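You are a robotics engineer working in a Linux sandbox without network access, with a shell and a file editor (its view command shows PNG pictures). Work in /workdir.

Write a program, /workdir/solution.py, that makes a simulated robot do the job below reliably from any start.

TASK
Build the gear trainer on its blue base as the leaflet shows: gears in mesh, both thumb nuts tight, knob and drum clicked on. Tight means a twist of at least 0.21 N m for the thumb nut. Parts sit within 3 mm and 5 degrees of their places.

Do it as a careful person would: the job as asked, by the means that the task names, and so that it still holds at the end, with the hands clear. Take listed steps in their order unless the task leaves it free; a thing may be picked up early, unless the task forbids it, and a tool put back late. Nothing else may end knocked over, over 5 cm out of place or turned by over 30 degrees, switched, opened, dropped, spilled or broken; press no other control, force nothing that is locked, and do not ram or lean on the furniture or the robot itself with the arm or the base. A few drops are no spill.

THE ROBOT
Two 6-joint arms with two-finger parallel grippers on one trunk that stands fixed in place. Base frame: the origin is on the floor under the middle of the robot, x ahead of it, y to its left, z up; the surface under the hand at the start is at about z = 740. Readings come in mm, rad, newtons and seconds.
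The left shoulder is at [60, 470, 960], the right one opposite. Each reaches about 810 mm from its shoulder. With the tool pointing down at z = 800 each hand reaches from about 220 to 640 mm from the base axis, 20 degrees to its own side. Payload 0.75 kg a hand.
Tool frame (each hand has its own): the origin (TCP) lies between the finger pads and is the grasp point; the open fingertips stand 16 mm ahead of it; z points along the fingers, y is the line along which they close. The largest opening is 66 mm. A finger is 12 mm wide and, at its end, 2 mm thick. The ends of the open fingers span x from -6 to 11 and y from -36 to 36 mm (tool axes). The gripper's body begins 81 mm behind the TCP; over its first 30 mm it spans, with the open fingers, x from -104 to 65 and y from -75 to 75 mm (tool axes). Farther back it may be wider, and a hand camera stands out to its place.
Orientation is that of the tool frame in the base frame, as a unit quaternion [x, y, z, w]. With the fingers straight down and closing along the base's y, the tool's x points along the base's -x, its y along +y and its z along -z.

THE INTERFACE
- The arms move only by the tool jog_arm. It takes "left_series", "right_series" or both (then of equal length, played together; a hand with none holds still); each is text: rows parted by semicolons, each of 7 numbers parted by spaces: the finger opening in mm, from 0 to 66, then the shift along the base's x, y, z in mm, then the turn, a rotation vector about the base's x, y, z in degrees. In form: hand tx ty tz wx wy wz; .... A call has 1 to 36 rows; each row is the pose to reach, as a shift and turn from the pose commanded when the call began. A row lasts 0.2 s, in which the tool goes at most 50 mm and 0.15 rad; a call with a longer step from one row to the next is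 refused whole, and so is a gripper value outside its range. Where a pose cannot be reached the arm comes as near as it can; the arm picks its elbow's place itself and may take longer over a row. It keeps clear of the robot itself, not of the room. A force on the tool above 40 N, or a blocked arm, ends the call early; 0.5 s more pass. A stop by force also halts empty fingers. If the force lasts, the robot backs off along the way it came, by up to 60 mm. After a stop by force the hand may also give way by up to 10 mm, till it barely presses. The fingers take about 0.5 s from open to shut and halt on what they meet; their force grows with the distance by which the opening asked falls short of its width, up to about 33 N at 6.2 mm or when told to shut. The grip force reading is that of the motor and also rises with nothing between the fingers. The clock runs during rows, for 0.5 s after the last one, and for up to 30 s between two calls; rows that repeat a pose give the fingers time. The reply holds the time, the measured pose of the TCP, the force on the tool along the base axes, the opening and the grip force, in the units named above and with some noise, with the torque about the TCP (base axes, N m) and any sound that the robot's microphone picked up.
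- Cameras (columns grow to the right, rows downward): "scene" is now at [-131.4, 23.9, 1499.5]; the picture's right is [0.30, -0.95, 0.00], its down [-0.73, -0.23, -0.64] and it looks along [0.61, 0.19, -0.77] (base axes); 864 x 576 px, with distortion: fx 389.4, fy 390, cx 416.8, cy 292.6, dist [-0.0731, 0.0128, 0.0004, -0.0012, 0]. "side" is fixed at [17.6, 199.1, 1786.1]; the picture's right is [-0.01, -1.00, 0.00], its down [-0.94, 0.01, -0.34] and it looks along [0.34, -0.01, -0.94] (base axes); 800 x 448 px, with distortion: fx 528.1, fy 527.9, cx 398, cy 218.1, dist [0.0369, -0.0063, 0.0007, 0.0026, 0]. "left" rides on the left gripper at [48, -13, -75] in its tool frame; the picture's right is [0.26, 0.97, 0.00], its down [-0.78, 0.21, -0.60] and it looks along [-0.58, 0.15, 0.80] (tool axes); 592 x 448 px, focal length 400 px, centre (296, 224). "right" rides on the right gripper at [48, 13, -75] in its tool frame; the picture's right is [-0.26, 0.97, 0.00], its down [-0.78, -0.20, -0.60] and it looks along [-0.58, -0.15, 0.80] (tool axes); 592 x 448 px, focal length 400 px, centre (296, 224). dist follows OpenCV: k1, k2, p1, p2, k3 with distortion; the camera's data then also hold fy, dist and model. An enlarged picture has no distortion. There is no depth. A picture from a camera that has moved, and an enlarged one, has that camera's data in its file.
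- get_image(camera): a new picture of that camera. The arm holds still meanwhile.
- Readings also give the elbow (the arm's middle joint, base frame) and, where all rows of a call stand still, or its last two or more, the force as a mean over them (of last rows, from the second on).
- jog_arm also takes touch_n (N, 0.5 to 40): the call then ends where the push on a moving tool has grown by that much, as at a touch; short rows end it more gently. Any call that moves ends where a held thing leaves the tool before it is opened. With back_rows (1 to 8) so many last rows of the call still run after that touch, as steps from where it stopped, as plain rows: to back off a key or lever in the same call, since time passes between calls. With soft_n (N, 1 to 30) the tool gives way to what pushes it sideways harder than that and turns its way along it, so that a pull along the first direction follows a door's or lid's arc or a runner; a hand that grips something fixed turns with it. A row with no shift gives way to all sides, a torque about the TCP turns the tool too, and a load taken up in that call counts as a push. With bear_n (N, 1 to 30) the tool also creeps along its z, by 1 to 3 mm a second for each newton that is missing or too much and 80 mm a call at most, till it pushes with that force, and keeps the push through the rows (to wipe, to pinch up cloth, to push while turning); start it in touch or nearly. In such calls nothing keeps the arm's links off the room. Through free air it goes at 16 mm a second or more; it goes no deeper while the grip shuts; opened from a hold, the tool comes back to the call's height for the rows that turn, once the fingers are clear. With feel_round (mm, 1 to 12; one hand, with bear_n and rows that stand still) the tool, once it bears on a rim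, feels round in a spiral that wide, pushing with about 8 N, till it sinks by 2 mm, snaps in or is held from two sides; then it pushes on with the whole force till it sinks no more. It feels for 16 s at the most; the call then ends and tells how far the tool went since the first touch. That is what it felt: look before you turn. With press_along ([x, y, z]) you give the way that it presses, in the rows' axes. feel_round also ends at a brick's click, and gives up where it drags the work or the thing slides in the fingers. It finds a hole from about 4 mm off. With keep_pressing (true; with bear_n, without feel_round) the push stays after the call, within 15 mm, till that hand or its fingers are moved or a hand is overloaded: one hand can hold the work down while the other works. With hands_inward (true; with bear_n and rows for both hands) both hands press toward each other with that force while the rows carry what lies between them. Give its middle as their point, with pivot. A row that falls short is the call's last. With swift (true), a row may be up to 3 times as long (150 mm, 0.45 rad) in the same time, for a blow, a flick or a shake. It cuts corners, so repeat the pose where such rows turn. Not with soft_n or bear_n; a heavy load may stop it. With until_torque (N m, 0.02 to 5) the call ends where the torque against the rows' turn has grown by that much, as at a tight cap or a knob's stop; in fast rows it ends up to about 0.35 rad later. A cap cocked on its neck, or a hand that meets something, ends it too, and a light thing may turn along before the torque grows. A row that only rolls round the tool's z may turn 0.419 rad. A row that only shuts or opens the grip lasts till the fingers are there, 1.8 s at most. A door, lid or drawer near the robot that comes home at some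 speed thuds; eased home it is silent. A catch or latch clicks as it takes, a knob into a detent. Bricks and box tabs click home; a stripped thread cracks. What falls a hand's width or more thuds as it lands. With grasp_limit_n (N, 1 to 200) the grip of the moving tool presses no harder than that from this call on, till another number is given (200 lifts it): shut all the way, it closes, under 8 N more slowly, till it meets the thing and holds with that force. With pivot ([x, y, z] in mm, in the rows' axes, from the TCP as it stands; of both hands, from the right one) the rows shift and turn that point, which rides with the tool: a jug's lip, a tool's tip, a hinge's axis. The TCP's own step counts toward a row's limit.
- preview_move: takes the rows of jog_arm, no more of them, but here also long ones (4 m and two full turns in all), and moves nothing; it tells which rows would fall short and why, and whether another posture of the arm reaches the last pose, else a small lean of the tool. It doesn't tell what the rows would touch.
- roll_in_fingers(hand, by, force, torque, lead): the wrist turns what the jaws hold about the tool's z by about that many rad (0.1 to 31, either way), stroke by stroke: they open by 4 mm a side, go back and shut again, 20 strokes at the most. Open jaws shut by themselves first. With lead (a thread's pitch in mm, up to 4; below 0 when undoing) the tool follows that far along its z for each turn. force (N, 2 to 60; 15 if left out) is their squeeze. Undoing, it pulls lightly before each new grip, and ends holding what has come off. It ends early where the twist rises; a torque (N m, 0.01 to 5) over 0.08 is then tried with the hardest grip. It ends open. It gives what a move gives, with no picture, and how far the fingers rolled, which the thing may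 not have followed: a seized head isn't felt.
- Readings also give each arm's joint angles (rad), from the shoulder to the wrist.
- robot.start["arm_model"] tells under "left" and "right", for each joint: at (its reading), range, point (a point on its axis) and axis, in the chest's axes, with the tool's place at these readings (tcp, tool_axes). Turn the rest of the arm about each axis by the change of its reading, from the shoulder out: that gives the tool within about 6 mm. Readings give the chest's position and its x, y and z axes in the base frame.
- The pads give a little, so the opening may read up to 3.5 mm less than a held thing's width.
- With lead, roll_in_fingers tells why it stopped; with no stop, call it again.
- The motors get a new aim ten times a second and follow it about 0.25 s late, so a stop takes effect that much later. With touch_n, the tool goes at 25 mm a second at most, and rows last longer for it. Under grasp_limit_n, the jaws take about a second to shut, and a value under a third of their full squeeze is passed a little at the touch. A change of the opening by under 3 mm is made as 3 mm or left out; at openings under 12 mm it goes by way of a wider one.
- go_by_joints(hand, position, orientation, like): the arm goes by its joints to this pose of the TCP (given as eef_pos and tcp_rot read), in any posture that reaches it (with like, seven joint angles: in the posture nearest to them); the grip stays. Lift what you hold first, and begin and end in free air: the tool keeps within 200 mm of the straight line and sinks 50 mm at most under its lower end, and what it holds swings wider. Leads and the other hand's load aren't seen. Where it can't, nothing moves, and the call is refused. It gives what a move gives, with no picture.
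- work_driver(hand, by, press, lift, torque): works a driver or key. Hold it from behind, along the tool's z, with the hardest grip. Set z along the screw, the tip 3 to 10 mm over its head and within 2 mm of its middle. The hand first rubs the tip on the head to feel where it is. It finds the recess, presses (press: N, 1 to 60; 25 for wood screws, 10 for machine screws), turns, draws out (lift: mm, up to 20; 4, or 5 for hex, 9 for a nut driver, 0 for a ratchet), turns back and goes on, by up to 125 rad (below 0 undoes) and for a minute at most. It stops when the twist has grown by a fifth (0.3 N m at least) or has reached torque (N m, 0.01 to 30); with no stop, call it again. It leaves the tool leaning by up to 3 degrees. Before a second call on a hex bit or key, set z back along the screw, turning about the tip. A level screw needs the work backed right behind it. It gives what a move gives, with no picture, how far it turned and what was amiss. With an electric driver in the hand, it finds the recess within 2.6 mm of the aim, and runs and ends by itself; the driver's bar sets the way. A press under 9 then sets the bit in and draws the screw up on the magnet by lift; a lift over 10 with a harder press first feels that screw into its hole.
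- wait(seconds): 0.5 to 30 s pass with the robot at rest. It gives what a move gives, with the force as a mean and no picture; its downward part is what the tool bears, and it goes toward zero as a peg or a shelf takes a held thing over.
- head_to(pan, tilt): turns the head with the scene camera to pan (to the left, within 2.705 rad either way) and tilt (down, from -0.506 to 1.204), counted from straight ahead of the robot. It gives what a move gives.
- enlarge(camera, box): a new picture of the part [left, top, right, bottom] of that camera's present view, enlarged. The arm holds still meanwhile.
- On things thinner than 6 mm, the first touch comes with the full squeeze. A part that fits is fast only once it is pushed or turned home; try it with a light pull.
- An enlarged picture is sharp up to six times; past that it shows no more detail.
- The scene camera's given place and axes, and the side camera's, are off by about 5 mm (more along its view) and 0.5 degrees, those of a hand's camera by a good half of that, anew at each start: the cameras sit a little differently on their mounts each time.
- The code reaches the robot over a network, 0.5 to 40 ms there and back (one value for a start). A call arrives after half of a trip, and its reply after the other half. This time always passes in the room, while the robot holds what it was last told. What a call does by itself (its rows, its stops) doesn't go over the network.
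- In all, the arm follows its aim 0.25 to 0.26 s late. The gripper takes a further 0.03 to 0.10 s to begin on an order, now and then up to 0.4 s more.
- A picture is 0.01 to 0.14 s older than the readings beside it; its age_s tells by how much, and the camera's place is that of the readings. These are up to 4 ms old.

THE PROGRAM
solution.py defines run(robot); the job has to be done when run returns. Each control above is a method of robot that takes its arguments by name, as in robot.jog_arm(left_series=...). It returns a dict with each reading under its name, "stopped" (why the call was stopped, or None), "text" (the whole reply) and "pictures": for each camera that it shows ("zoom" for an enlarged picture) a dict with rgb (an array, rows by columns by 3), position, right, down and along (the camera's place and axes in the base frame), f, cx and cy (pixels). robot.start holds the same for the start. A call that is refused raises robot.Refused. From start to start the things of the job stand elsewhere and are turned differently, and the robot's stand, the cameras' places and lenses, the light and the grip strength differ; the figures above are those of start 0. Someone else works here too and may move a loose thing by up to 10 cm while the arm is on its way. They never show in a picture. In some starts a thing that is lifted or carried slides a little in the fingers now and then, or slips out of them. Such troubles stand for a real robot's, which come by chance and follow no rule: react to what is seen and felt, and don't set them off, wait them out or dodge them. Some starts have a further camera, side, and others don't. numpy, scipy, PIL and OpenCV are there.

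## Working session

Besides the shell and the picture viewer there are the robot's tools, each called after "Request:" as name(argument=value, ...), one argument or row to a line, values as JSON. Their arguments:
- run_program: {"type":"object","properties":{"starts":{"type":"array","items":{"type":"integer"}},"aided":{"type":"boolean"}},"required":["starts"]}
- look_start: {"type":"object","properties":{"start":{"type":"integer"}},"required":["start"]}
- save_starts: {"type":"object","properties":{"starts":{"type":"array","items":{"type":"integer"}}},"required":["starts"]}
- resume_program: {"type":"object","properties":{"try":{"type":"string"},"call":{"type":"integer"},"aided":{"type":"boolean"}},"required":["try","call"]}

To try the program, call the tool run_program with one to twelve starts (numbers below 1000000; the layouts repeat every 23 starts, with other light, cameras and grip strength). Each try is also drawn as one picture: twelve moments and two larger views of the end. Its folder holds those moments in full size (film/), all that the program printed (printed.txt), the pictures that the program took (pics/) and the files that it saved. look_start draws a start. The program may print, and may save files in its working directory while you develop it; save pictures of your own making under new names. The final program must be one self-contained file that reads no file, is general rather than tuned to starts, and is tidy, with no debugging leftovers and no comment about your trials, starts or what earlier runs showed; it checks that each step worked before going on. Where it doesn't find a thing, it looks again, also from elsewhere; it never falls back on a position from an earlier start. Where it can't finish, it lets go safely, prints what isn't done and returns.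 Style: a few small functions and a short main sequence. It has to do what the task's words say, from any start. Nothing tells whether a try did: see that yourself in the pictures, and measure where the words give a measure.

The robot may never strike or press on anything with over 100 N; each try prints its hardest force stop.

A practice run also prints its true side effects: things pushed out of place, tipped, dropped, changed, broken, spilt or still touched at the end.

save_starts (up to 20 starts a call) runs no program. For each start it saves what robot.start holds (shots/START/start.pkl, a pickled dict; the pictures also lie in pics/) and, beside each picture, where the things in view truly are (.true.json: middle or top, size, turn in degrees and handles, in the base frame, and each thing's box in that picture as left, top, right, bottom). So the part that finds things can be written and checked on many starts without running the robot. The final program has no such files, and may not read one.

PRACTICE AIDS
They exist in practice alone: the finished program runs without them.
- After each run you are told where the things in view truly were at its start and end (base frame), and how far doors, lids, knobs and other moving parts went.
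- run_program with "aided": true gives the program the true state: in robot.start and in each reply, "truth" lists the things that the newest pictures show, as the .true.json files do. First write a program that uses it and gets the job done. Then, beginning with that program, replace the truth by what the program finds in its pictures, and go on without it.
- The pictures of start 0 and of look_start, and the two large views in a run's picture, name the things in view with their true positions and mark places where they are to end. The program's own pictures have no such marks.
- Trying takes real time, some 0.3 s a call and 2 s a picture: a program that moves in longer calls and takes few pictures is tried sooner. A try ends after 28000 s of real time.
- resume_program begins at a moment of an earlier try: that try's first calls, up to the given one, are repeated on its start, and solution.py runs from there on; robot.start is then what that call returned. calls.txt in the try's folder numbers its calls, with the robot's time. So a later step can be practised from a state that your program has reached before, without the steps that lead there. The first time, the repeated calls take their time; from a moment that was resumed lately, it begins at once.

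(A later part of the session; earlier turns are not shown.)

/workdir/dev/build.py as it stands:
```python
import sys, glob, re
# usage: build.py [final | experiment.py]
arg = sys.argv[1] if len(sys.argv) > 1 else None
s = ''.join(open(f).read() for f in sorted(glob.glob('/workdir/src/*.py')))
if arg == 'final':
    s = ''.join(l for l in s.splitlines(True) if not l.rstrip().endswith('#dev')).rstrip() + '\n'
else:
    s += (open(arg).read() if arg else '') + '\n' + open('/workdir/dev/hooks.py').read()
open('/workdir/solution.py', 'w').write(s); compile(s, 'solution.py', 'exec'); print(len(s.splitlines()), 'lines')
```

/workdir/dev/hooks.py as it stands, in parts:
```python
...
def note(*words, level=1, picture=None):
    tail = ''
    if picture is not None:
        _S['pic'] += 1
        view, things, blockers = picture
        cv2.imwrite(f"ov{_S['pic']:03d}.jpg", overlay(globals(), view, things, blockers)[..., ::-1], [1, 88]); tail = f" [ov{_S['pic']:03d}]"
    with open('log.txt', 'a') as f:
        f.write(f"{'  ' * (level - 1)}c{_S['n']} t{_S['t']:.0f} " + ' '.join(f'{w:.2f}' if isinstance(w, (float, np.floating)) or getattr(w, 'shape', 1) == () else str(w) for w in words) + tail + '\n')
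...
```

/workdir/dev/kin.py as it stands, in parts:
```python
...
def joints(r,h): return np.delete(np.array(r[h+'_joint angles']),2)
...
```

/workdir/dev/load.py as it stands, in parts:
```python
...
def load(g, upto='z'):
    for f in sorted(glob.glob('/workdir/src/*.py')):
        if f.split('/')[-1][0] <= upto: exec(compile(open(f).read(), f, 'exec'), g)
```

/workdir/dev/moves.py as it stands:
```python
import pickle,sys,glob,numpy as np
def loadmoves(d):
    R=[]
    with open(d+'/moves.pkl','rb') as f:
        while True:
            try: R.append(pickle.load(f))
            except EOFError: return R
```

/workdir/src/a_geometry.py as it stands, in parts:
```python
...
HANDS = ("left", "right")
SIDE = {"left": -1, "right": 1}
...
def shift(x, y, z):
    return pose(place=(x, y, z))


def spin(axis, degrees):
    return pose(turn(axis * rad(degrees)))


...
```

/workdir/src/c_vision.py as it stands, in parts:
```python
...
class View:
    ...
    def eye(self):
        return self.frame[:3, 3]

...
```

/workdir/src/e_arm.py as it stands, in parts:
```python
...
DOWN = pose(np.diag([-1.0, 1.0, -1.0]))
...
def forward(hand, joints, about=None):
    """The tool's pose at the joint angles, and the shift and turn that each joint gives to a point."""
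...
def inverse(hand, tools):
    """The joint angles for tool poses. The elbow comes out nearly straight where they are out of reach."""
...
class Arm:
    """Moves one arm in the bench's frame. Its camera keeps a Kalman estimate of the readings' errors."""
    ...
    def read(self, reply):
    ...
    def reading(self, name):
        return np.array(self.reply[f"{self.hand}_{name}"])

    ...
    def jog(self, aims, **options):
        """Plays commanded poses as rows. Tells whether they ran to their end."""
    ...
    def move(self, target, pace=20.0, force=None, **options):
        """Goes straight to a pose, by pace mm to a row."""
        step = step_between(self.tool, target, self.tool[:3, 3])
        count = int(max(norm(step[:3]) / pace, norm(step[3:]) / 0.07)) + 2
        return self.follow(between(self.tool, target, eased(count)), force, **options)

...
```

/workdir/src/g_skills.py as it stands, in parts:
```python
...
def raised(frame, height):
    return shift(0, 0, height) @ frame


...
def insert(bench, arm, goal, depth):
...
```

```bash
cd /workdir && grep -v ' move ' runs/015_start2/log.txt | cut -c1-260
```

```text
c9 t20 (560, 200, 860) fast bend 0.62 [-10.5  11.9 -20.3] [ -3.6   5.5 -16.9] [ -1.3   8.4 -17.8] [ -2.2   2.7 -13.6] [ -0.9   5.7 -15.5]
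c15 t28 (560, 200, 860) fast bend 0.62 [-14.7   7.  -17.5] [ -8.7  14.2 -20.5] [ -6.6   9.2 -17.6] [ -1.8   4.  -12.9] [ -3.9   6.8 -17.8]
c21 t35 (560, 200, 860) fast bend 0.62 [-17.1  18.4 -24.5] [ -7.8  12.2 -17.4] [ -4.8   8.4 -16.7] [ -3.3   5.7 -15.4] [ -3.    3.6 -13.7]
c27 t49 (560, 200, 860) slow bend 0.63 [-18.1  21.2 -26.4] [ -9.1   4.6 -14.3] [ -6.7   2.5 -14.8] [ -5.9   6.8 -17.9] [ -3.4   2.4 -14. ]
c33 t62 (560, 200, 860) slow bend 0.62 [-16.7  17.9 -22.6] [ -9.6   8.2 -17.5] [ -4.6   8.1 -18.5] [ -4.8   2.  -14.2] [ -2.5   3.4 -15.9]
c39 t76 (560, 200, 860) slow bend 0.63 [-18.3  12.8 -19.8] [-10.8  12.5 -18.6] [ -6.1   8.5 -19.4] [ -5.6   6.9 -16.3] [ -3.    2.3 -14.3]
c45 t88 (560, 200, 860) fast-long bend 0.63 [-19.   24.3 -28.6] [ -9.9  12.5 -19.5] [ -8.1  11.7 -18.6] [ -6.4   4.8 -15.3] [ -3.3  -3.5 -10.1]
c51 t101 (560, 200, 860) fast-long bend 0.61 [-18.5   9.3 -16. ] [-11.7   2.1 -13.6] [ -7.1   8.4 -18.3] [ -6.2  11.8 -20.6] [ -6.5  13.4 -19.5]
c57 t113 (560, 200, 860) fast-long bend 0.62 [-16.8   4.7 -15. ] [-12.6   6.1 -14.8] [ -8.4   7.5 -16.1] [ -7.8   1.6 -12.7] [ -6.2   4.4 -15.1]
c68 t124 (560, 200, 860) joint 1 rows 1 [-1 -1 -9] [ -9  11 -21] [ -1   5 -13] [-32  11 -18] [-35   9 -19] [-34   8 -17] [-27  -4  -7] [-1 -4 -9] [ 1 -3 -7] [ -1  -1 -13]
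c79 t146 (560, 200, 860) joint 1 rows 6 [  1  -4 -10] [-2 -2 -9] [ 1 -2 -8] [-37   6 -17] [-37   7 -19] [-42  13 -22] [-41  21 -28] [-2 -4 -9] [-1 -4 -9] [ 3 -3 -9]
c90 t157 (560, 200, 860) joint 2 rows 1 [-32   5 -13] [-25  -7  -3] [-26   1  -9] [-23  -9 -10] [-24  -2 -12] [-24   7 -17] [-23   7 -18] [-25   3 -12] [-20  -3  -7] [-22   0  -6]
c101 t178 (560, 200, 860) joint 2 rows 6 [-20  -6  -6] [-20   4 -12] [-22   7 -13] [-20   4 -19] [-19   4 -20] [-19   3 -21] [-19  13 -23] [-18  14 -11] [-19   1  -8] [-17  -4  -7]
c112 t189 (560, 200, 860) joint 4 rows 1 [-16   2 -13] [-17  13 -21] [-16  10 -17] [-18  15 -20] [-17  10 -15] [-17   6 -13] [-17   7 -18] [-17   7 -13] [-16   6  -8] [-19  11 -16]
c123 t210 (560, 200, 860) joint 4 rows 6 [-17   0  -9] [-15   2 -12] [-15  -2  -3] [-15   8 -26] [-17   8 -20] [-16   8 -20] [-15   6 -15] [-15   3  -9] [-14   7 -15] [-13  -2  -6]
c130 t220 (460, 150, 860) fast bend 1.07 [  6.7  -0.  -11.1] [  5.3   5.2 -15. ] [  6.7  -0.2 -11. ] [  7.   -0.2 -11.2] [  6.1   2.4 -13. ]
c136 t228 (460, 150, 860) fast bend 1.07 [  3.2   6.8 -16.3] [  5.2   2.2 -13.7] [  5.7   0.4 -12.3] [  4.8   3.4 -14.4] [  4.1   4.7 -15. ]
c142 t235 (460, 150, 860) fast bend 1.06 [  3.   10.4 -17.8] [  5.6   4.1 -14.1] [  6.3   3.1 -13.9] [  3.6   7.2 -17.1] [  3.3   8.2 -17.8]
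c148 t248 (460, 150, 860) slow bend 1.07 [  0.2   9.8 -16.3] [  4.7   0.9 -12. ] [  7.5   1.5 -15.4] [  5.7   1.7 -13.7] [  5.7   2.1 -14.1]
c154 t262 (460, 150, 860) slow bend 1.07 [  2.3   2.6 -13. ] [  6.3  -0.1 -12.5] [  2.8   1.3 -16.7] [  4.1   0.3 -14.4] [  5.1  -1.1 -10.3]
c160 t276 (460, 150, 860) slow bend 1.07 [ -0.7   6.  -15.3] [  5.2   3.7 -14.4] [  5.9  -0.  -12.1] [  6.5   0.3 -13.1] [  5.7  -1.9 -12. ]
c166 t288 (460, 150, 860) fast-long bend 1.07 [  4.5   6.9 -18.8] [  6.1   2.3 -13.9] [  3.6   5.8 -16.8] [  3.2   6.3 -16.8] [  2.8   3.5 -13.6]
c172 t300 (460, 150, 860) fast-long bend 1.06 [ -1.2  11.5 -17.7] [  1.1   8.6 -15.2] [  0.4  14.1 -21.9] [  2.7   7.7 -17.8] [  2.    7.4 -16.7]
c178 t313 (460, 150, 860) fast-long bend 1.07 [  4.4  -6.1 -10.9] [  2.5   3.6 -13.4] [  4.5   3.2 -15. ] [  4.3   3.5 -15.2] [  4.8   3.4 -13.7]
c189 t324 (460, 150, 860) joint 1 rows 1 [ 6 -1 -8] [ 7 -4 -5] [ 6 -3 -9] [-34   4 -19] [-28   2 -14] [-25   4 -18] [-27   3 -19] [  1   1 -12] [  3   3 -14] [ -1   0 -18]
c200 t346 (460, 150, 860) joint 1 rows 6 [  1   0 -17] [  8  -4 -10] [  5  -7 -13] [-28  -4 -14] [-26  -5 -13] [-29   2 -18] [-27   2 -16] [  1   0 -17] [  5   1 -17] [ 6 -6 -4]
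c211 t357 (460, 150, 860) joint 2 rows 1 [-24  10 -14] [-22   4 -12] [-21   0  -7] [-22  -4 -12] [-23   9 -26] [-21  -1 -15] [-21   5 -22] [-21   9 -17] [-22   5 -16] [-21   9 -16]
c222 t378 (460, 150, 860) joint 2 rows 6 [-18  -2  -9] [-17   3 -15] [-17  -2  -8] [-16 -11 -13] [-15  -5 -14] [-15  -6 -15] [-15  -9 -14] [-14  -3  -6] [-14   3 -10] [-13   0  -7]
c233 t389 (460, 150, 860) joint 4 rows 1 [-11  -8  -2] [-12  -6  -5] [-12  -5  -6] [-11  -6 -14] [-11  -5 -17] [-11  -5 -19] [-10  -5 -17] [-10  -6  -2] [-10  -5  -3] [-12  -2  -5]
c244 t410 (460, 150, 860) joint 4 rows 6 [-11  -2  -8] [-10  -3  -7] [ -9  -4 -10] [-10   2 -24] [ -9   1 -17] [ -9   1 -20] [ -9  -1 -14] [-8 -5  0] [-10  -2  -3] [ -9  -1 -14]
c244 t410 END real 226.44
```

```bash
cd /workdir && ls runs/015_start2; sed -n 103,108p runs/015_start2/calls.txt | cut -c1-400; python - <<'EOF'
import pickle,sys,numpy as np
sys.path.insert(0,'/workdir/dev'); import kin
np.set_printoptions(linewidth=200,suppress=True,precision=1)
st,log=pickle.load(open('/workdir/runs/011_start2/log.pkl','rb'))
print(log[10]['r']['text'][:900])
for l in log[10:40]:
    if l['name']=='jog_arm':
        r=l['r']; h='left' if 'left_series' in l['kw'] else 'right'
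        q=kin.ik(h,kin.read(r,h)); c=kin.ik(h,l['cmd'][h]); print(h,((q-kin.joints(r,h))*1000), (c-q)*1000, round(q[2]-.196,2))
EOF
```

```text
calls.txt
film
film.png
log.txt
moves.pkl
pics
printed.txt
solution.py
103 180.7 s jog_arm
104 181.6 s jog_arm
105 182.6 s jog_arm
106 183.5 s jog_arm
107 184.5 s jog_arm
108 185.4 s jog_arm
time: 21.4
left_eef_pos: [345.8, 87.1, 904.0]
left_tcp_rot: [0.446, 0.895, 0.002, -0.008]
left_contact_force: [-1.1, 2.0, 3.1]
left_ft_torque: [0.15, 0.24, 0.06]
left_finger_gap: 66.0
left_gripper_force: 0.0
left_joint angles: [0.929, 0.496, 0.0, 1.384, 0.003, 1.276, 0.002]
left_elbow: [177.0, 314.0, 1195.0]
right_eef_pos: [299.7, -519.6, 1004.7]
right_tcp_rot: [-0.002, 1.0, 0.003, -0.006]
right_contact_force: [3.1, -0.5, 0.7]
right_ft_torque: [-0.06, 0.08, -0.02]
right_finger_gap: 66.0
right_gripper_force: 0.0
right_joint angles: [-0.206, -0.351, 0.0, 2.115, 0.003, 1.391, -0.213]
right_elbow: [14.1, -460.0, 1262.0]
left joints allow a turn about the tool's z of: [2.967, -2.967]
chest position: [0.0, -0.0, 960.0]
chest axes: [[1.0, 0.0, 0.0], [0.0, 1.0, 0.0], [0.0, 0.0, 1.0]]
head pan, tilt: [-0.028, 1.018]
left [-0.9  0.6 -0.2  0.8  1.2  0.4] [ -0.8  -2.4   7.4  -3.8 -21.1  -2.4] 1.19
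left [ 0.  -0.  -0.8 -0.2 -0.7  1.6] [ -1.7   0.5   9.4  -2.8 -19.7  -3.6] 1.19
left [-0.5 -0.6 -0.6 -0.2 -1.3  1. ] [ -1.2   0.3  12.4  -2.8 -22.6  -3. ] 1.19
left [-1.2 -1.2 -0.8  1.7 -0.5 -0.3] [ -0.5  -0.9  13.8  -4.7 -21.8  -1.7] 1.19
left [-1.2  0.4 -2.   1.7  0.2 -1. ] [ -0.5  -1.2  13.2  -4.7 -21.    1. ] 1.19
left [-1.5  0.4  0.3  1.7 -0.1 -1.3] [ -0.2   1.2  11.   -4.7 -21.2   1.3] 1.2
left [-0.6  0.1 -0.4 -0.2 -0.2  0.2] [ -1.1   1.8   7.8  -2.8 -19.5  -0.2] 1.21
left [-1.  -1.7  1.5 -0.2 -2.4 -0.3] [ -0.7   2.    6.9  -2.8 -18.7   0.3] 1.21
left [-1.4  0.3 -0.8  0.8  1.7 -0.1] [ -0.3   0.6   9.9  -3.8 -22.2   0.1] 1.21
left [-1.  -0.8  0.5 -0.1 -0.2  0.7] [ -0.7   1.3   9.5  -2.9 -20.6  -0.7] 1.21
left [-1.1 -0.8 -0.8 -0.1 -1.   0.5] [ -0.6   1.9   9.5  -2.9 -21.2  -0.5] 1.21
left [-0.7 -0.1  0.5 -0.1 -0.9  1. ] [ -1.    1.8   8.9  -2.9 -20.6  -1. ] 1.21
left [-0.8 -1.8  1.7 -0.1 -2.5  0.9] [ -0.9   2.1   8.4  -2.9 -20.4  -0.9] 1.21
left [-0.9 -0.4  0.7 -0.1 -0.9  0.8] [ -0.8   1.3  10.1  -2.9 -21.3  -0.8] 1.21
left [-1.  -1.6  1.2 -0.1 -0.1  0.6] [ -0.7   1.2  10.4  -2.9 -21.4  -0.6] 1.21
left [-1.5 -0.5 -0.3 -0.1 -0.8  0.1] [ -0.2   0.7  11.6  -2.9 -22.1  -0.1] 1.21
left [-1.2 -0.8  0.9 -1.1 -2.4  0.7] [ -0.5   1.6   7.1  -1.9 -16.8  -0.7] 1.22
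left [-0.4 -1.1 -0.4 -1.  -0.3  1. ] [ -1.3   0.5   9.1  -1.  -20.3  -1. ] 1.22
left [-0.7 -1.7  1.9 -0.1 -2.5  1.3] [ -1.    1.8   7.6  -1.9 -17.4  -1.3] 1.22
left [-0.4 -0.1 -0.5 -1.   2.   1. ] [ -1.3   0.8  10.7  -1.  -22.3  -1. ] 1.22
left [-0.4  0.1 -2.3 -1.   1.5  1. ] [ -2.3   0.5  10.4  -1.  -21.7  -2. ] 1.22
left [ 1.6  0.2 -2.1 -1.   1.2  1. ] [ -3.4   0.4  10.3  -1.  -21.5  -3. ] 1.22
left [ 0.4  0.5 -0.7 -0.1  0.3  2.4] [ -3.3  -0.9   8.9  -1.9 -20.6  -3.5] 1.22
left [ 1.   0.3 -0.  -0.1 -0.2 -0.8] [ -2.8  -0.7   8.2  -1.9 -20.1  -0.4] 1.22
left [ 0.1  0.5 -0.6 -0.1  0.3 -1.7] [ -3.   -0.8   8.8  -1.9 -20.5  -0.5] 1.22
left [-0.1  0.3 -0.  -0.1 -0.2  0.9] [ -3.9  -0.6   8.2  -1.9 -20.1  -4.1] 1.22
left [-0.3 -0.   0.2 -0.2 -0.1  1. ] [ -1.7  -0.3   7.9  -1.8 -20.2   0.7] 1.22
left [-0.5 -1.7  0.  -0.2 -0.2  0.8] [ -2.6  -0.6   8.1  -1.8 -20.   -0.1] 1.22
left [ 0.2 -1.7  1.5 -0.2 -1.6  0.5] [ -2.3  -0.5   6.6  -1.8 -18.6   0.1] 1.22
left [-0.3 -0.7  0.1  0.7  0.5 -0.3] [ -2.9  -1.6   8.   -2.7 -20.7  -0.1] 1.22
```

```bash
cd /workdir && cat > exp/e2.py <<'EOF'
def run(robot):
    arms = [Arm(robot, h) for h in HANDS]
    for arm in arms[::-1]: arm.move(shift(300, -520 * SIDE[arm.hand], 1000) @ DOWN, 28)
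    arm = arms[0]; h = 'left'
    T = shift(560, 200, 860) @ spin(Z, -30) @ DOWN
    arm.move(raised(T, 30)); arm.move(T)
    q0 = arm.joints.copy(); j0 = np.delete(arm.reading('joint angles'), 2); a0 = inverse(h, arm.aim); p0 = arm.reading('eef_pos')
    def show(name): note(name, 'aim', ((inverse(h, arm.aim) - a0) * 1000)[[1, 2, 4]], 'ik', ((arm.joints - q0) * 1000)[[1, 2, 4]], 'enc', ((np.delete(arm.reading('joint angles'), 2) - j0) * 1000)[[1, 2, 4]], 'p', arm.reading('eef_pos') - p0, 'F', arm.reading('contact_force'))
    for k in range(6): arm.jog([arm.aim] * 2); show('null')
    for k in range(4): arm.read(robot.wait(seconds=1)); show('wait')
    for k in range(10): arm.jog([arm.aim @ spin(Z, 3 * (-1) ** k)] * 2); show('roll')
    for k in range(16): arm.jog([raised(arm.aim, -0.5)] * 2); show('down')
    for k in range(12): arm.jog([forward(h, inverse(h, arm.aim) + np.eye(6)[2] * 0.003)[0]] * 2); show('q3+')
    for k in range(16): arm.jog([forward(h, inverse(h, arm.aim) - np.eye(6)[2] * 0.003)[0]] * 2); show('q3-')
EOF
python dev/build.py exp/e2.py
```

```text
1276 lines
```

Request:
run_program(
  starts=[2],
)

```text
start 2: the program ran to its end; ended at 77 s after 68 calls; force stops 0; side effects: none; picture: runs/016_start2/film.png
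truly, at the start (base frame, mm): brass bush middle [416.0, 200.0, 748.0], turned -61.0 degrees; brass bush middle [257.0, 416.0, 748.0], turned 90.0 degrees; brass bush middle [484.0, 241.0, 748.0], turned 59.0 degrees; brass bush middle [286.0, 270.0, 748.0], turned 35.0 degrees; brass bush middle [540.0, 44.0, 748.0], turned 55.0 degrees; brass bush middle [358.0, -38.0, 748.0], turned -80.0 degrees; red gear shaft middle [683.0, 296.0, 782.0], turned -129.0 degrees; white gear shaft middle [585.0, 180.0, 776.0], turned 15.0 degrees; green gear shaft middle [491.0, 439.0, 782.0], turned -29.0 degrees; bearing bridge middle [296.0, 116.0, 745.0], turned -64.0 degrees; spacer pillar middle [556.0, -68.0, 762.0], turned 38.0 degrees; spacer pillar middle [506.0, -55.0, 762.0], turned -77.0 degrees; thumb nut middle [300.0, -265.0, 747.0], turned 47.0 degrees; thumb nut middle [463.0, -103.0, 747.0], turned -4.0 degrees; hand knob middle [297.0, -104.0, 748.0], turned 37.0 degrees; output drum middle [450.0, -242.0, 748.0], turned 8.0 degrees
truly, at the end (base frame, mm): brass bush middle [416.0, 200.0, 748.0], turned -61.0 degrees; brass bush middle [257.0, 416.0, 748.0], turned 90.0 degrees; brass bush middle [484.0, 241.0, 748.0], turned 59.0 degrees; brass bush middle [286.0, 270.0, 748.0], turned 35.0 degrees; brass bush middle [540.0, 44.0, 748.0], turned 55.0 degrees; brass bush middle [358.0, -38.0, 748.0], turned -80.0 degrees; red gear shaft middle [683.0, 296.0, 782.0], turned -129.0 degrees; white gear shaft middle [585.0, 180.0, 776.0], turned 15.0 degrees; green gear shaft middle [491.0, 439.0, 782.0], turned -29.0 degrees; bearing bridge middle [296.0, 116.0, 745.0], turned -64.0 degrees; spacer pillar middle [556.0, -68.0, 762.0], turned 38.0 degrees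; spacer pillar middle [506.0, -55.0, 762.0], turned -77.0 degrees; thumb nut middle [300.0, -265.0, 747.0], turned 47.0 degrees; thumb nut middle [463.0, -103.0, 747.0], turned -4.0 degrees; hand knob middle [297.0, -104.0, 748.0], turned 37.0 degrees; output drum middle [450.0, -242.0, 748.0], turned 8.0 degrees
```

```bash
cd /workdir && grep -v ' move ' runs/016_start2/log.txt | cut -d' ' -f3- | cut -c1-200
```

```text
null aim [0. 0. 0.] ik [-0.6  0.6  0.1] enc [0. 0. 0.] p [-0.1  0.   0.2] F [ 18.7 -10.9  -1.7]
null aim [0. 0. 0.] ik [-0.7  0.4  0.3] enc [-2.  0.  0.] p [-0.1  0.   0.3] F [17.3 -9.2 -1.2]
null aim [0. 0. 0.] ik [-0.6 -0.5  1.1] enc [-2.  0.  0.] p [-0.1 -0.1  0.5] F [16.9 -8.4 -0.9]
null aim [0. 0. 0.] ik [-0.3 -2.1  2.4] enc [-2.  2.  0.] p [-0.1 -0.3  0.8] F [15.7 -8.4 -2.1]
null aim [0. 0. 0.] ik [-0.4 -2.3  2.7] enc [-3.  2.  0.] p [-0.1 -0.3  0.9] F [14.2 -8.1 -1.3]
null aim [0. 0. 0.] ik [-2.5  1.  -0.5] enc [-3.  2.  0.] p [-0.1 -0.4  1.1] F [14.3 -7.2 -2.2]
wait aim [0. 0. 0.] ik [-2.9  1.1 -0.2] enc [-3.  2.  0.] p [-0.1 -0.3  1.3] F [13.5 -8.  -1.8]
wait aim [0. 0. 0.] ik [-2.9  0.1  0.8] enc [-5.  2.  0.] p [-0.1 -0.4  1.6] F [13.9 -7.3 -1.5]
wait aim [0. 0. 0.] ik [-4.9  3.4 -2.3] enc [-5.  4. -1.] p [ 0.  -0.3  1.8] F [11.7 -5.8 -1.7]
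wait aim [0. 0. 0.] ik [-5.3  3.5 -2. ] enc [-5.  4. -1.] p [-0.1 -0.4  2. ] F [11.9 -6.  -0.8]
roll aim [0. 0. 0.] ik [-4.8  1.4 -0.5] enc [-7.  4. -1.] p [ 0.  -0.5  2.3] F [ 1.8 -0.6 -3.7]
roll aim [0. 0. 0.] ik [-5.3  7.2 -1.8] enc [-7.  9. -3.] p [-1.  -0.1  0.9] F [11.9 -5.8 -1.6]
roll aim [0. 0. 0.] ik [-5.5 11.2 -7.6] enc [ -7.  16. -10.] p [-1.1 -0.7 -0.2] F [15.9 -8.  -2.1]
roll aim [0. 0. 0.] ik [-7.7 14.4 -7.7] enc [-9. 16. -7.] p [-1.6 -0.5  0.1] F [11.5 -5.9 -2.6]
roll aim [0. 0. 0.] ik [-8.4  5.7  1.6] enc [-9.  6.  2.] p [-1.3 -0.6  3.1] F [-3.7  2.3 -3.7]
roll aim [0. 0. 0.] ik [-7.3  1.2  3.1] enc [-9.  4.  2.] p [-0.7 -0.9  3.8] F [13.4 -6.5  0.3]
roll aim [0. 0. 0.] ik [-6.3 -1.2  4.3] enc [-9.  4.  0.] p [-0.5 -1.   3.9] F [13.9 -8.  -0.1]
roll aim [0. 0. 0.] ik [-8.1  2.3  0.4] enc [-9.  4.  0.] p [-0.4 -1.1  3.9] F [12.7 -6.5 -0.6]
roll aim [0. 0. 0.] ik [-7.  -0.2  1.7] enc [-10.   4.  -1.] p [-0.2 -1.2  4. ] F [13.9 -7.6 -0.2]
roll aim [0. 0. 0.] ik [-8.3  8.5 -3.1] enc [-10.  11.  -5.] p [-1.1 -0.8  2.2] F [-1.1  1.4 -4.1]
down aim [ 0.3  1.1 -1.4] ik [-8.2  7.6 -2.4] enc [-10.  11.  -5.] p [-1.1 -0.9  2.4] F [ 6.9 -3.8 -2.6]
down aim [ 0.7  2.1 -2.8] ik [-8.3  7.2 -1.8] enc [-10.  11.  -5.] p [-1.1 -0.9  2.6] F [ 7.6 -4.4 -1.9]
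down aim [ 1.   3.2 -4.2] ik [-9.1  8.3 -4.6] enc [-10.  13.  -7.] p [-0.8 -1.1  2.7] F [15.3 -8.4 -0.6]
down aim [ 1.3  4.2 -5.5] ik [-11.5  12.9  -8.7] enc [-12.  13.  -8.] p [-0.8 -1.   2.7] F [12.3 -6.5  0.1]
down aim [ 1.7  5.3 -6.9] ik [-11.6  12.7  -8.5] enc [-12.  13.  -8.] p [-0.8 -1.   2.8] F [ 8.6 -4.4 -0.5]
down aim [ 2.   6.3 -8.3] ik [-11.4  12.   -7.9] enc [-12.  13.  -8.] p [-0.8 -1.1  2.9] F [ 3.3 -1.3 -0.8]
down aim [ 2.3  7.3 -9.7] ik [-11.   10.9  -7.2] enc [-12.  13.  -8.] p [-0.7 -1.1  3. ] F [ 3.4 -1.  -1. ]
down aim [  2.7   8.3 -11. ] ik [-10.8  10.2  -6.7] enc [-12.  13.  -8.] p [-0.7 -1.2  3.1] F [ 2.5 -1.3 -0.3]
down aim [  3.    9.4 -12.4] ik [-11.   10.3  -8.6] enc [-12.  13. -10.] p [-0.4 -1.4  3.2] F [ 8.3 -4.9  0.6]
down aim [  3.4  10.4 -13.8] ik [-12.7  12.2 -10.7] enc [-12.  13. -10.] p [-0.4 -1.7  3.6] F [ 7.8 -4.8  0.2]
down aim [  3.8  11.4 -15.1] ik [-12.   10.7 -10. ] enc [-12.  13. -10.] p [-0.3 -1.8  3.6] F [ 4.9 -1.7  0.2]
down aim [  4.1  12.4 -16.5] ik [-12.1  16.5 -17.5] enc [-12.  18. -17.] p [-0.1 -1.7  2. ] F [13.3 -6.4  1.2]
down aim [  4.5  13.4 -17.8] ik [-12.6  17.4 -18. ] enc [-14.  18. -17.] p [-0.2 -1.7  2. ] F [10.6 -6.4  1.2]
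down aim [  4.8  14.3 -19.2] ik [-12.1  16.5 -17.5] enc [-14.  18. -19.] p [-0.1 -1.7  2. ] F [10.4 -5.4  1.2]
down aim [  5.2  15.3 -20.5] ik [-12.6  17.4 -18. ] enc [-14.  20. -19.] p [-0.2 -1.7  2. ] F [ 9.7 -5.4  1. ]
down aim [  5.6  16.3 -21.9] ik [-14.6  26.8 -25.5] enc [-14.  25. -24.] p [-0.9 -1.7  0.3] F [10.9 -7.1  1.3]
q3+ aim [  5.6  19.3 -21.9] ik [-12.   29.8 -29. ] enc [-14.  32. -29.] p [-1.  -1.3 -2. ] F [12.6 -6.4 -0.1]
q3+ aim [  5.6  22.3 -21.9] ik [-14.7  41.6 -34.7] enc [-14.  40. -33.] p [-2.5 -0.9 -4. ] F [-5.5  3.3 -2.5]
q3+ aim [  5.6  25.3 -21.9] ik [-11.8  44.9 -34.6] enc [-14.  49. -38.] p [-3.6 -0.5 -6.6] F [15.8 -9.  -0.5]
q3+ aim [  5.6  28.3 -21.9] ik [-13.   47.5 -32.1] enc [-14.  49. -33.] p [-4.6 -0.2 -6.7] F [-0.8  1.2 -4. ]
q3+ aim [  5.6  31.3 -21.9] ik [-12.8  46.1 -30.9] enc [-16.  49. -33.] p [-4.5 -0.2 -6.4] F [ 1.3 -0.5 -1.5]
q3+ aim [  5.6  34.3 -21.9] ik [-13.3  44.3 -24.3] enc [-16.  47. -26.] p [-5.   0.6 -5.6] F [-6.7  4.4 -2.4]
q3+ aim [  5.6  37.3 -21.9] ik [-14.6  46.8 -27.4] enc [-16.  47. -28.] p [-4.9  0.5 -5.6] F [ 9.2 -4.3  0.5]
q3+ aim [  5.6  40.3 -21.9] ik [-12.5  56.3 -32.8] enc [-16.  61. -36.] p [-6.3  1.2 -9.6] F [ 8.6 -3.6 -1.2]
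q3+ aim [  5.6  43.3 -21.9] ik [-16.3  68.7 -39.9] enc [-16.  67. -38.] p [ -7.6   1.6 -11.1] F [14.4 -7.6 -1.4]
q3+ aim [  5.6  46.3 -21.9] ik [-13.2  61.9 -27.4] enc [-16.  67. -31.] p [ -8.5   2.2 -10.8] F [-7.3  3.2 -2.3]
q3+ aim [  5.6  49.3 -21.9] ik [-13.3  61.8 -27.2] enc [-16.  67. -31.] p [ -8.5   2.2 -10.7] F [ 6.2 -3.9 -1.2]
q3+ aim [  5.6  52.3 -21.9] ik [-14.1  65.  -31.6] enc [-16.  68. -33.] p [ -8.4   2.1 -11.2] F [12.4 -5.8  0.3]
q3- aim [  5.6  49.3 -21.9] ik [-14.4  65.3 -31.5] enc [-16.  68. -33.] p [ -8.4   2.2 -11.1] F [ 9.2 -4.6 -1. ]
q3- aim [  5.6  46.3 -21.9] ik [-15.1  63.5 -29. ] enc [-17.  65. -29.] p [ -8.4   2.1 -10.2] F [-7.6  4.9 -1.8]
q3- aim [  5.6  43.3 -21.9] ik [-15.   60.9 -28.5] enc [-17.  63. -29.] p [-7.9  1.9 -9.5] F [ 0.7  0.2 -0.6]
q3- aim [  5.6  40.3 -21.9] ik [-16.3  62.  -30.7] enc [-17.  61. -29.] p [-7.6  1.8 -9.1] F [-7.2  4.5 -2.3]
q3- aim [  5.6  37.3 -21.9] ik [-15.1  42.4 -22.5] enc [-17.  46. -24.] p [-4.7  0.5 -4. ] F [-11.5   7.1  -1.1]
q3- aim [  5.6  34.3 -21.9] ik [-15.7  43.2 -27. ] enc [-17.  46. -28.] p [-4.2 -0.2 -3.9] F [ 1.7 -0.8  0.3]
q3- aim [  5.6  31.3 -21.9] ik [-15.7  43.2 -27. ] enc [-17.  46. -28.] p [-4.2 -0.2 -3.9] F [-5.1  3.8 -1.7]
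q3- aim [  5.6  28.3 -21.9] ik [-14.3  30.  -17.2] enc [-17.  35. -21.] p [-3.2 -0.8 -0.8] F [-12.3   6.6  -1.1]
q3- aim [  5.6  25.3 -21.9] ik [-16.6  34.8 -26. ] enc [-17.  35. -24.] p [-2.5 -1.2 -0.9] F [1.3 0.  0.8]
q3- aim [  5.6  22.3 -21.9] ik [-16.1  33.9 -25.5] enc [-17.  35. -24.] p [-2.4 -1.2 -0.9] F [-7.3  2.6 -1.6]
q3- aim [  5.6  19.3 -21.9] ik [-15.4  36.6 -33.3] enc [-17.  39. -35.] p [-1.8 -1.8 -2.1] F [ 9.3 -5.1  0.1]
q3- aim [  5.6  16.3 -21.9] ik [-16.   37.1 -33.2] enc [-17.  39. -35.] p [-1.9 -1.8 -1.9] F [-6.6  4.3 -3.3]
q3- aim [  5.6  13.3 -21.9] ik [-16.1  20.7 -23. ] enc [-17.  21. -24.] p [ 0.  -2.5  3. ] F [-8.6  4.6 -2.1]
q3- aim [  5.6  10.3 -21.9] ik [-13.5   8.7 -13.6] enc [-17.  14. -17.] p [ 0.6 -3.   5.1] F [-11.8   6.2  -2.1]
q3- aim [  5.6   7.3 -21.9] ik [-15.7   6.1 -12.8] enc [-17.   9. -14.] p [ 1.4 -2.9  7.1] F [-1.5  0.1  1. ]
q3- aim [  5.6   4.3 -21.9] ik [-13.3   2.3 -15.2] enc [-17.   9. -19.] p [ 2.2 -3.9  6.9] F [ 1.8 -1.8  1.1]
END real 40.14
```

```bash
cd /workdir && cat > /tmp/t2.py <<'EOF'
import sys; sys.path.insert(0,'/workdir/dev')
from moves import *; from load import *; load(globals(),'e')
np.set_printoptions(linewidth=200,suppress=True,precision=2)
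for run,n in (('014_start2',230),('014_start0',99)):
  R=loadmoves('/workdir/runs/'+run)[:n]
  for hand in HANDS:
    A=[r for r in R if r[0]==hand and r[6]]
    if len(A)<30: continue
    lead=np.array([(r[3]-r[4])*1000 for r in A]); q=np.array([r[4] for r in A]); hd=np.array([r[5] for r in A]); mv=np.array([(r[4]-r[1])*1000 for r in A]); nrows=np.array([r[10] for r in A])
    mass=np.array([{'white gear':1,'red gear':1,'green gear':1,'bridge':1.5}.get(r[9],0) for r in A])
    G=[]
    for qq in q:
        T,J=forward(hand,qq); Jw=forward(hand,qq,T[:3,3]-130*T[:3,2]-15*T[:3,0])[1]; G.append(np.r_[-Jw[2]/1000,-J[2]/1000])
    G=np.array(G); res=np.zeros_like(lead)
    for j in range(6):
        ok=(mv[:,j]*hd[:,j]>2)
        Xm=np.c_[np.ones(len(q)),hd[:,j],G[:,j],G[:,6+j]*mass,hd[:,j]*abs(G[:,j])] if j in(1,2,4) else np.c_[np.ones(len(q)),hd[:,j]]
        c=np.linalg.lstsq(Xm[ok],lead[ok,j],rcond=None)[0]; res[:,j]=lead[:,j]-Xm@c
        print(run,hand,j,ok.sum(),c,'res',res[ok,j].std().round(1),'autocorr',np.corrcoef(res[ok,j][1:],res[ok,j][:-1])[0,1].round(2))
    ok=(mv[:,1]*hd[:,1]>10)&(mv[:,2]*hd[:,2]>10)
    print(np.corrcoef(res[ok].T)[[1,2,4]][:,[1,2,4]], np.cov(res[ok].T)[[1,2,4]][:,[1,2,4]])
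    for lo,hi in ((0,.65),(.65,.9),(.9,1.3),(1.3,3)):
        k=(q[:,2]-.196>lo)&(q[:,2]-.196<hi); print(lo,hi,k.sum(),res[k].std(0),res[k].mean(0))
EOF
python /tmp/t2.py
```

```text
014_start2 left 0 58 [0.83 1.97] res 1.7 autocorr 0.31
014_start2 left 1 113 [ 25.2   10.86 -71.97  -3.9   11.52] res 3.7 autocorr 0.37
014_start2 left 2 110 [-7.52  3.68 22.13 -3.25  6.55] res 7.4 autocorr 0.45
014_start2 left 3 96 [-1.85  1.56] res 3.1 autocorr 0.22
014_start2 left 4 120 [-17.78   2.26 207.82 -91.26  -6.12] res 5.5 autocorr 0.33
014_start2 left 5 85 [4.82 1.24] res 4.4 autocorr 0.47
[[ 1.   -0.71  0.35]
 [-0.71  1.   -0.71]
 [ 0.35 -0.71  1.  ]] [[ 11.64 -15.77   6.49]
 [-15.77  42.67 -25.03]
 [  6.49 -25.03  29.07]]
0 0.65 9 [1.27 2.72 7.23 2.42 4.5  2.39] [ 0.1  -1.28 -1.69  0.94  1.07 -0.83]
0.65 0.9 40 [1.4  4.82 9.57 3.61 5.81 3.8 ] [ 0.34 -0.37  0.08 -1.15  0.56  1.23]
0.9 1.3 44 [1.1  3.67 6.35 2.4  5.67 3.33] [ 0.75 -0.13 -0.7  -0.19  1.02  0.67]
1.3 3 38 [1.65 2.79 5.35 2.94 4.82 4.94] [-0.59  0.22  0.82  0.81 -1.65 -1.76]
014_start2 right 0 24 [1.23 1.29] res 1.0 autocorr -0.19
014_start2 right 1 30 [ 18.92   4.47 -53.51   0.    20.74] res 3.8 autocorr 0.27
014_start2 right 2 31 [-26.89   4.67  90.34   0.     9.99] res 8.0 autocorr 0.27
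014_start2 right 3 27 [-4.21  0.78] res 2.0 autocorr -0.06
014_start2 right 4 36 [-21.96   0.59 134.59   0.    32.58] res 5.8 autocorr 0.24
014_start2 right 5 24 [10.47  0.26] res 3.4 autocorr 0.1
[[ 1.   -0.88  0.88]
 [-0.88  1.   -0.98]
 [ 0.88 -0.98  1.  ]] [[  30.64  -54.06   48.66]
 [ -54.06  122.83 -108.46]
 [  48.66 -108.46   99.96]]
0 0.65 4 [0.36 1.61 3.37 3.12 1.91 3.89] [ 0.03  1.   -5.59 -2.87  4.53  0.37]
0.65 0.9 11 [ 1.08  4.63 10.22  2.    6.1   3.39] [ 0.06  0.03 -0.41 -0.33 -0.68  0.54]
0.9 1.3 18 [1.1  3.42 4.65 4.65 5.93 4.55] [ 0.27  0.17 -0.83  0.44  1.1  -1.12]
1.3 3 7 [1.37 6.38 7.07 2.51 5.85 3.37] [ 0.19 -6.06 10.82 -0.99 -5.8   0.89]
```

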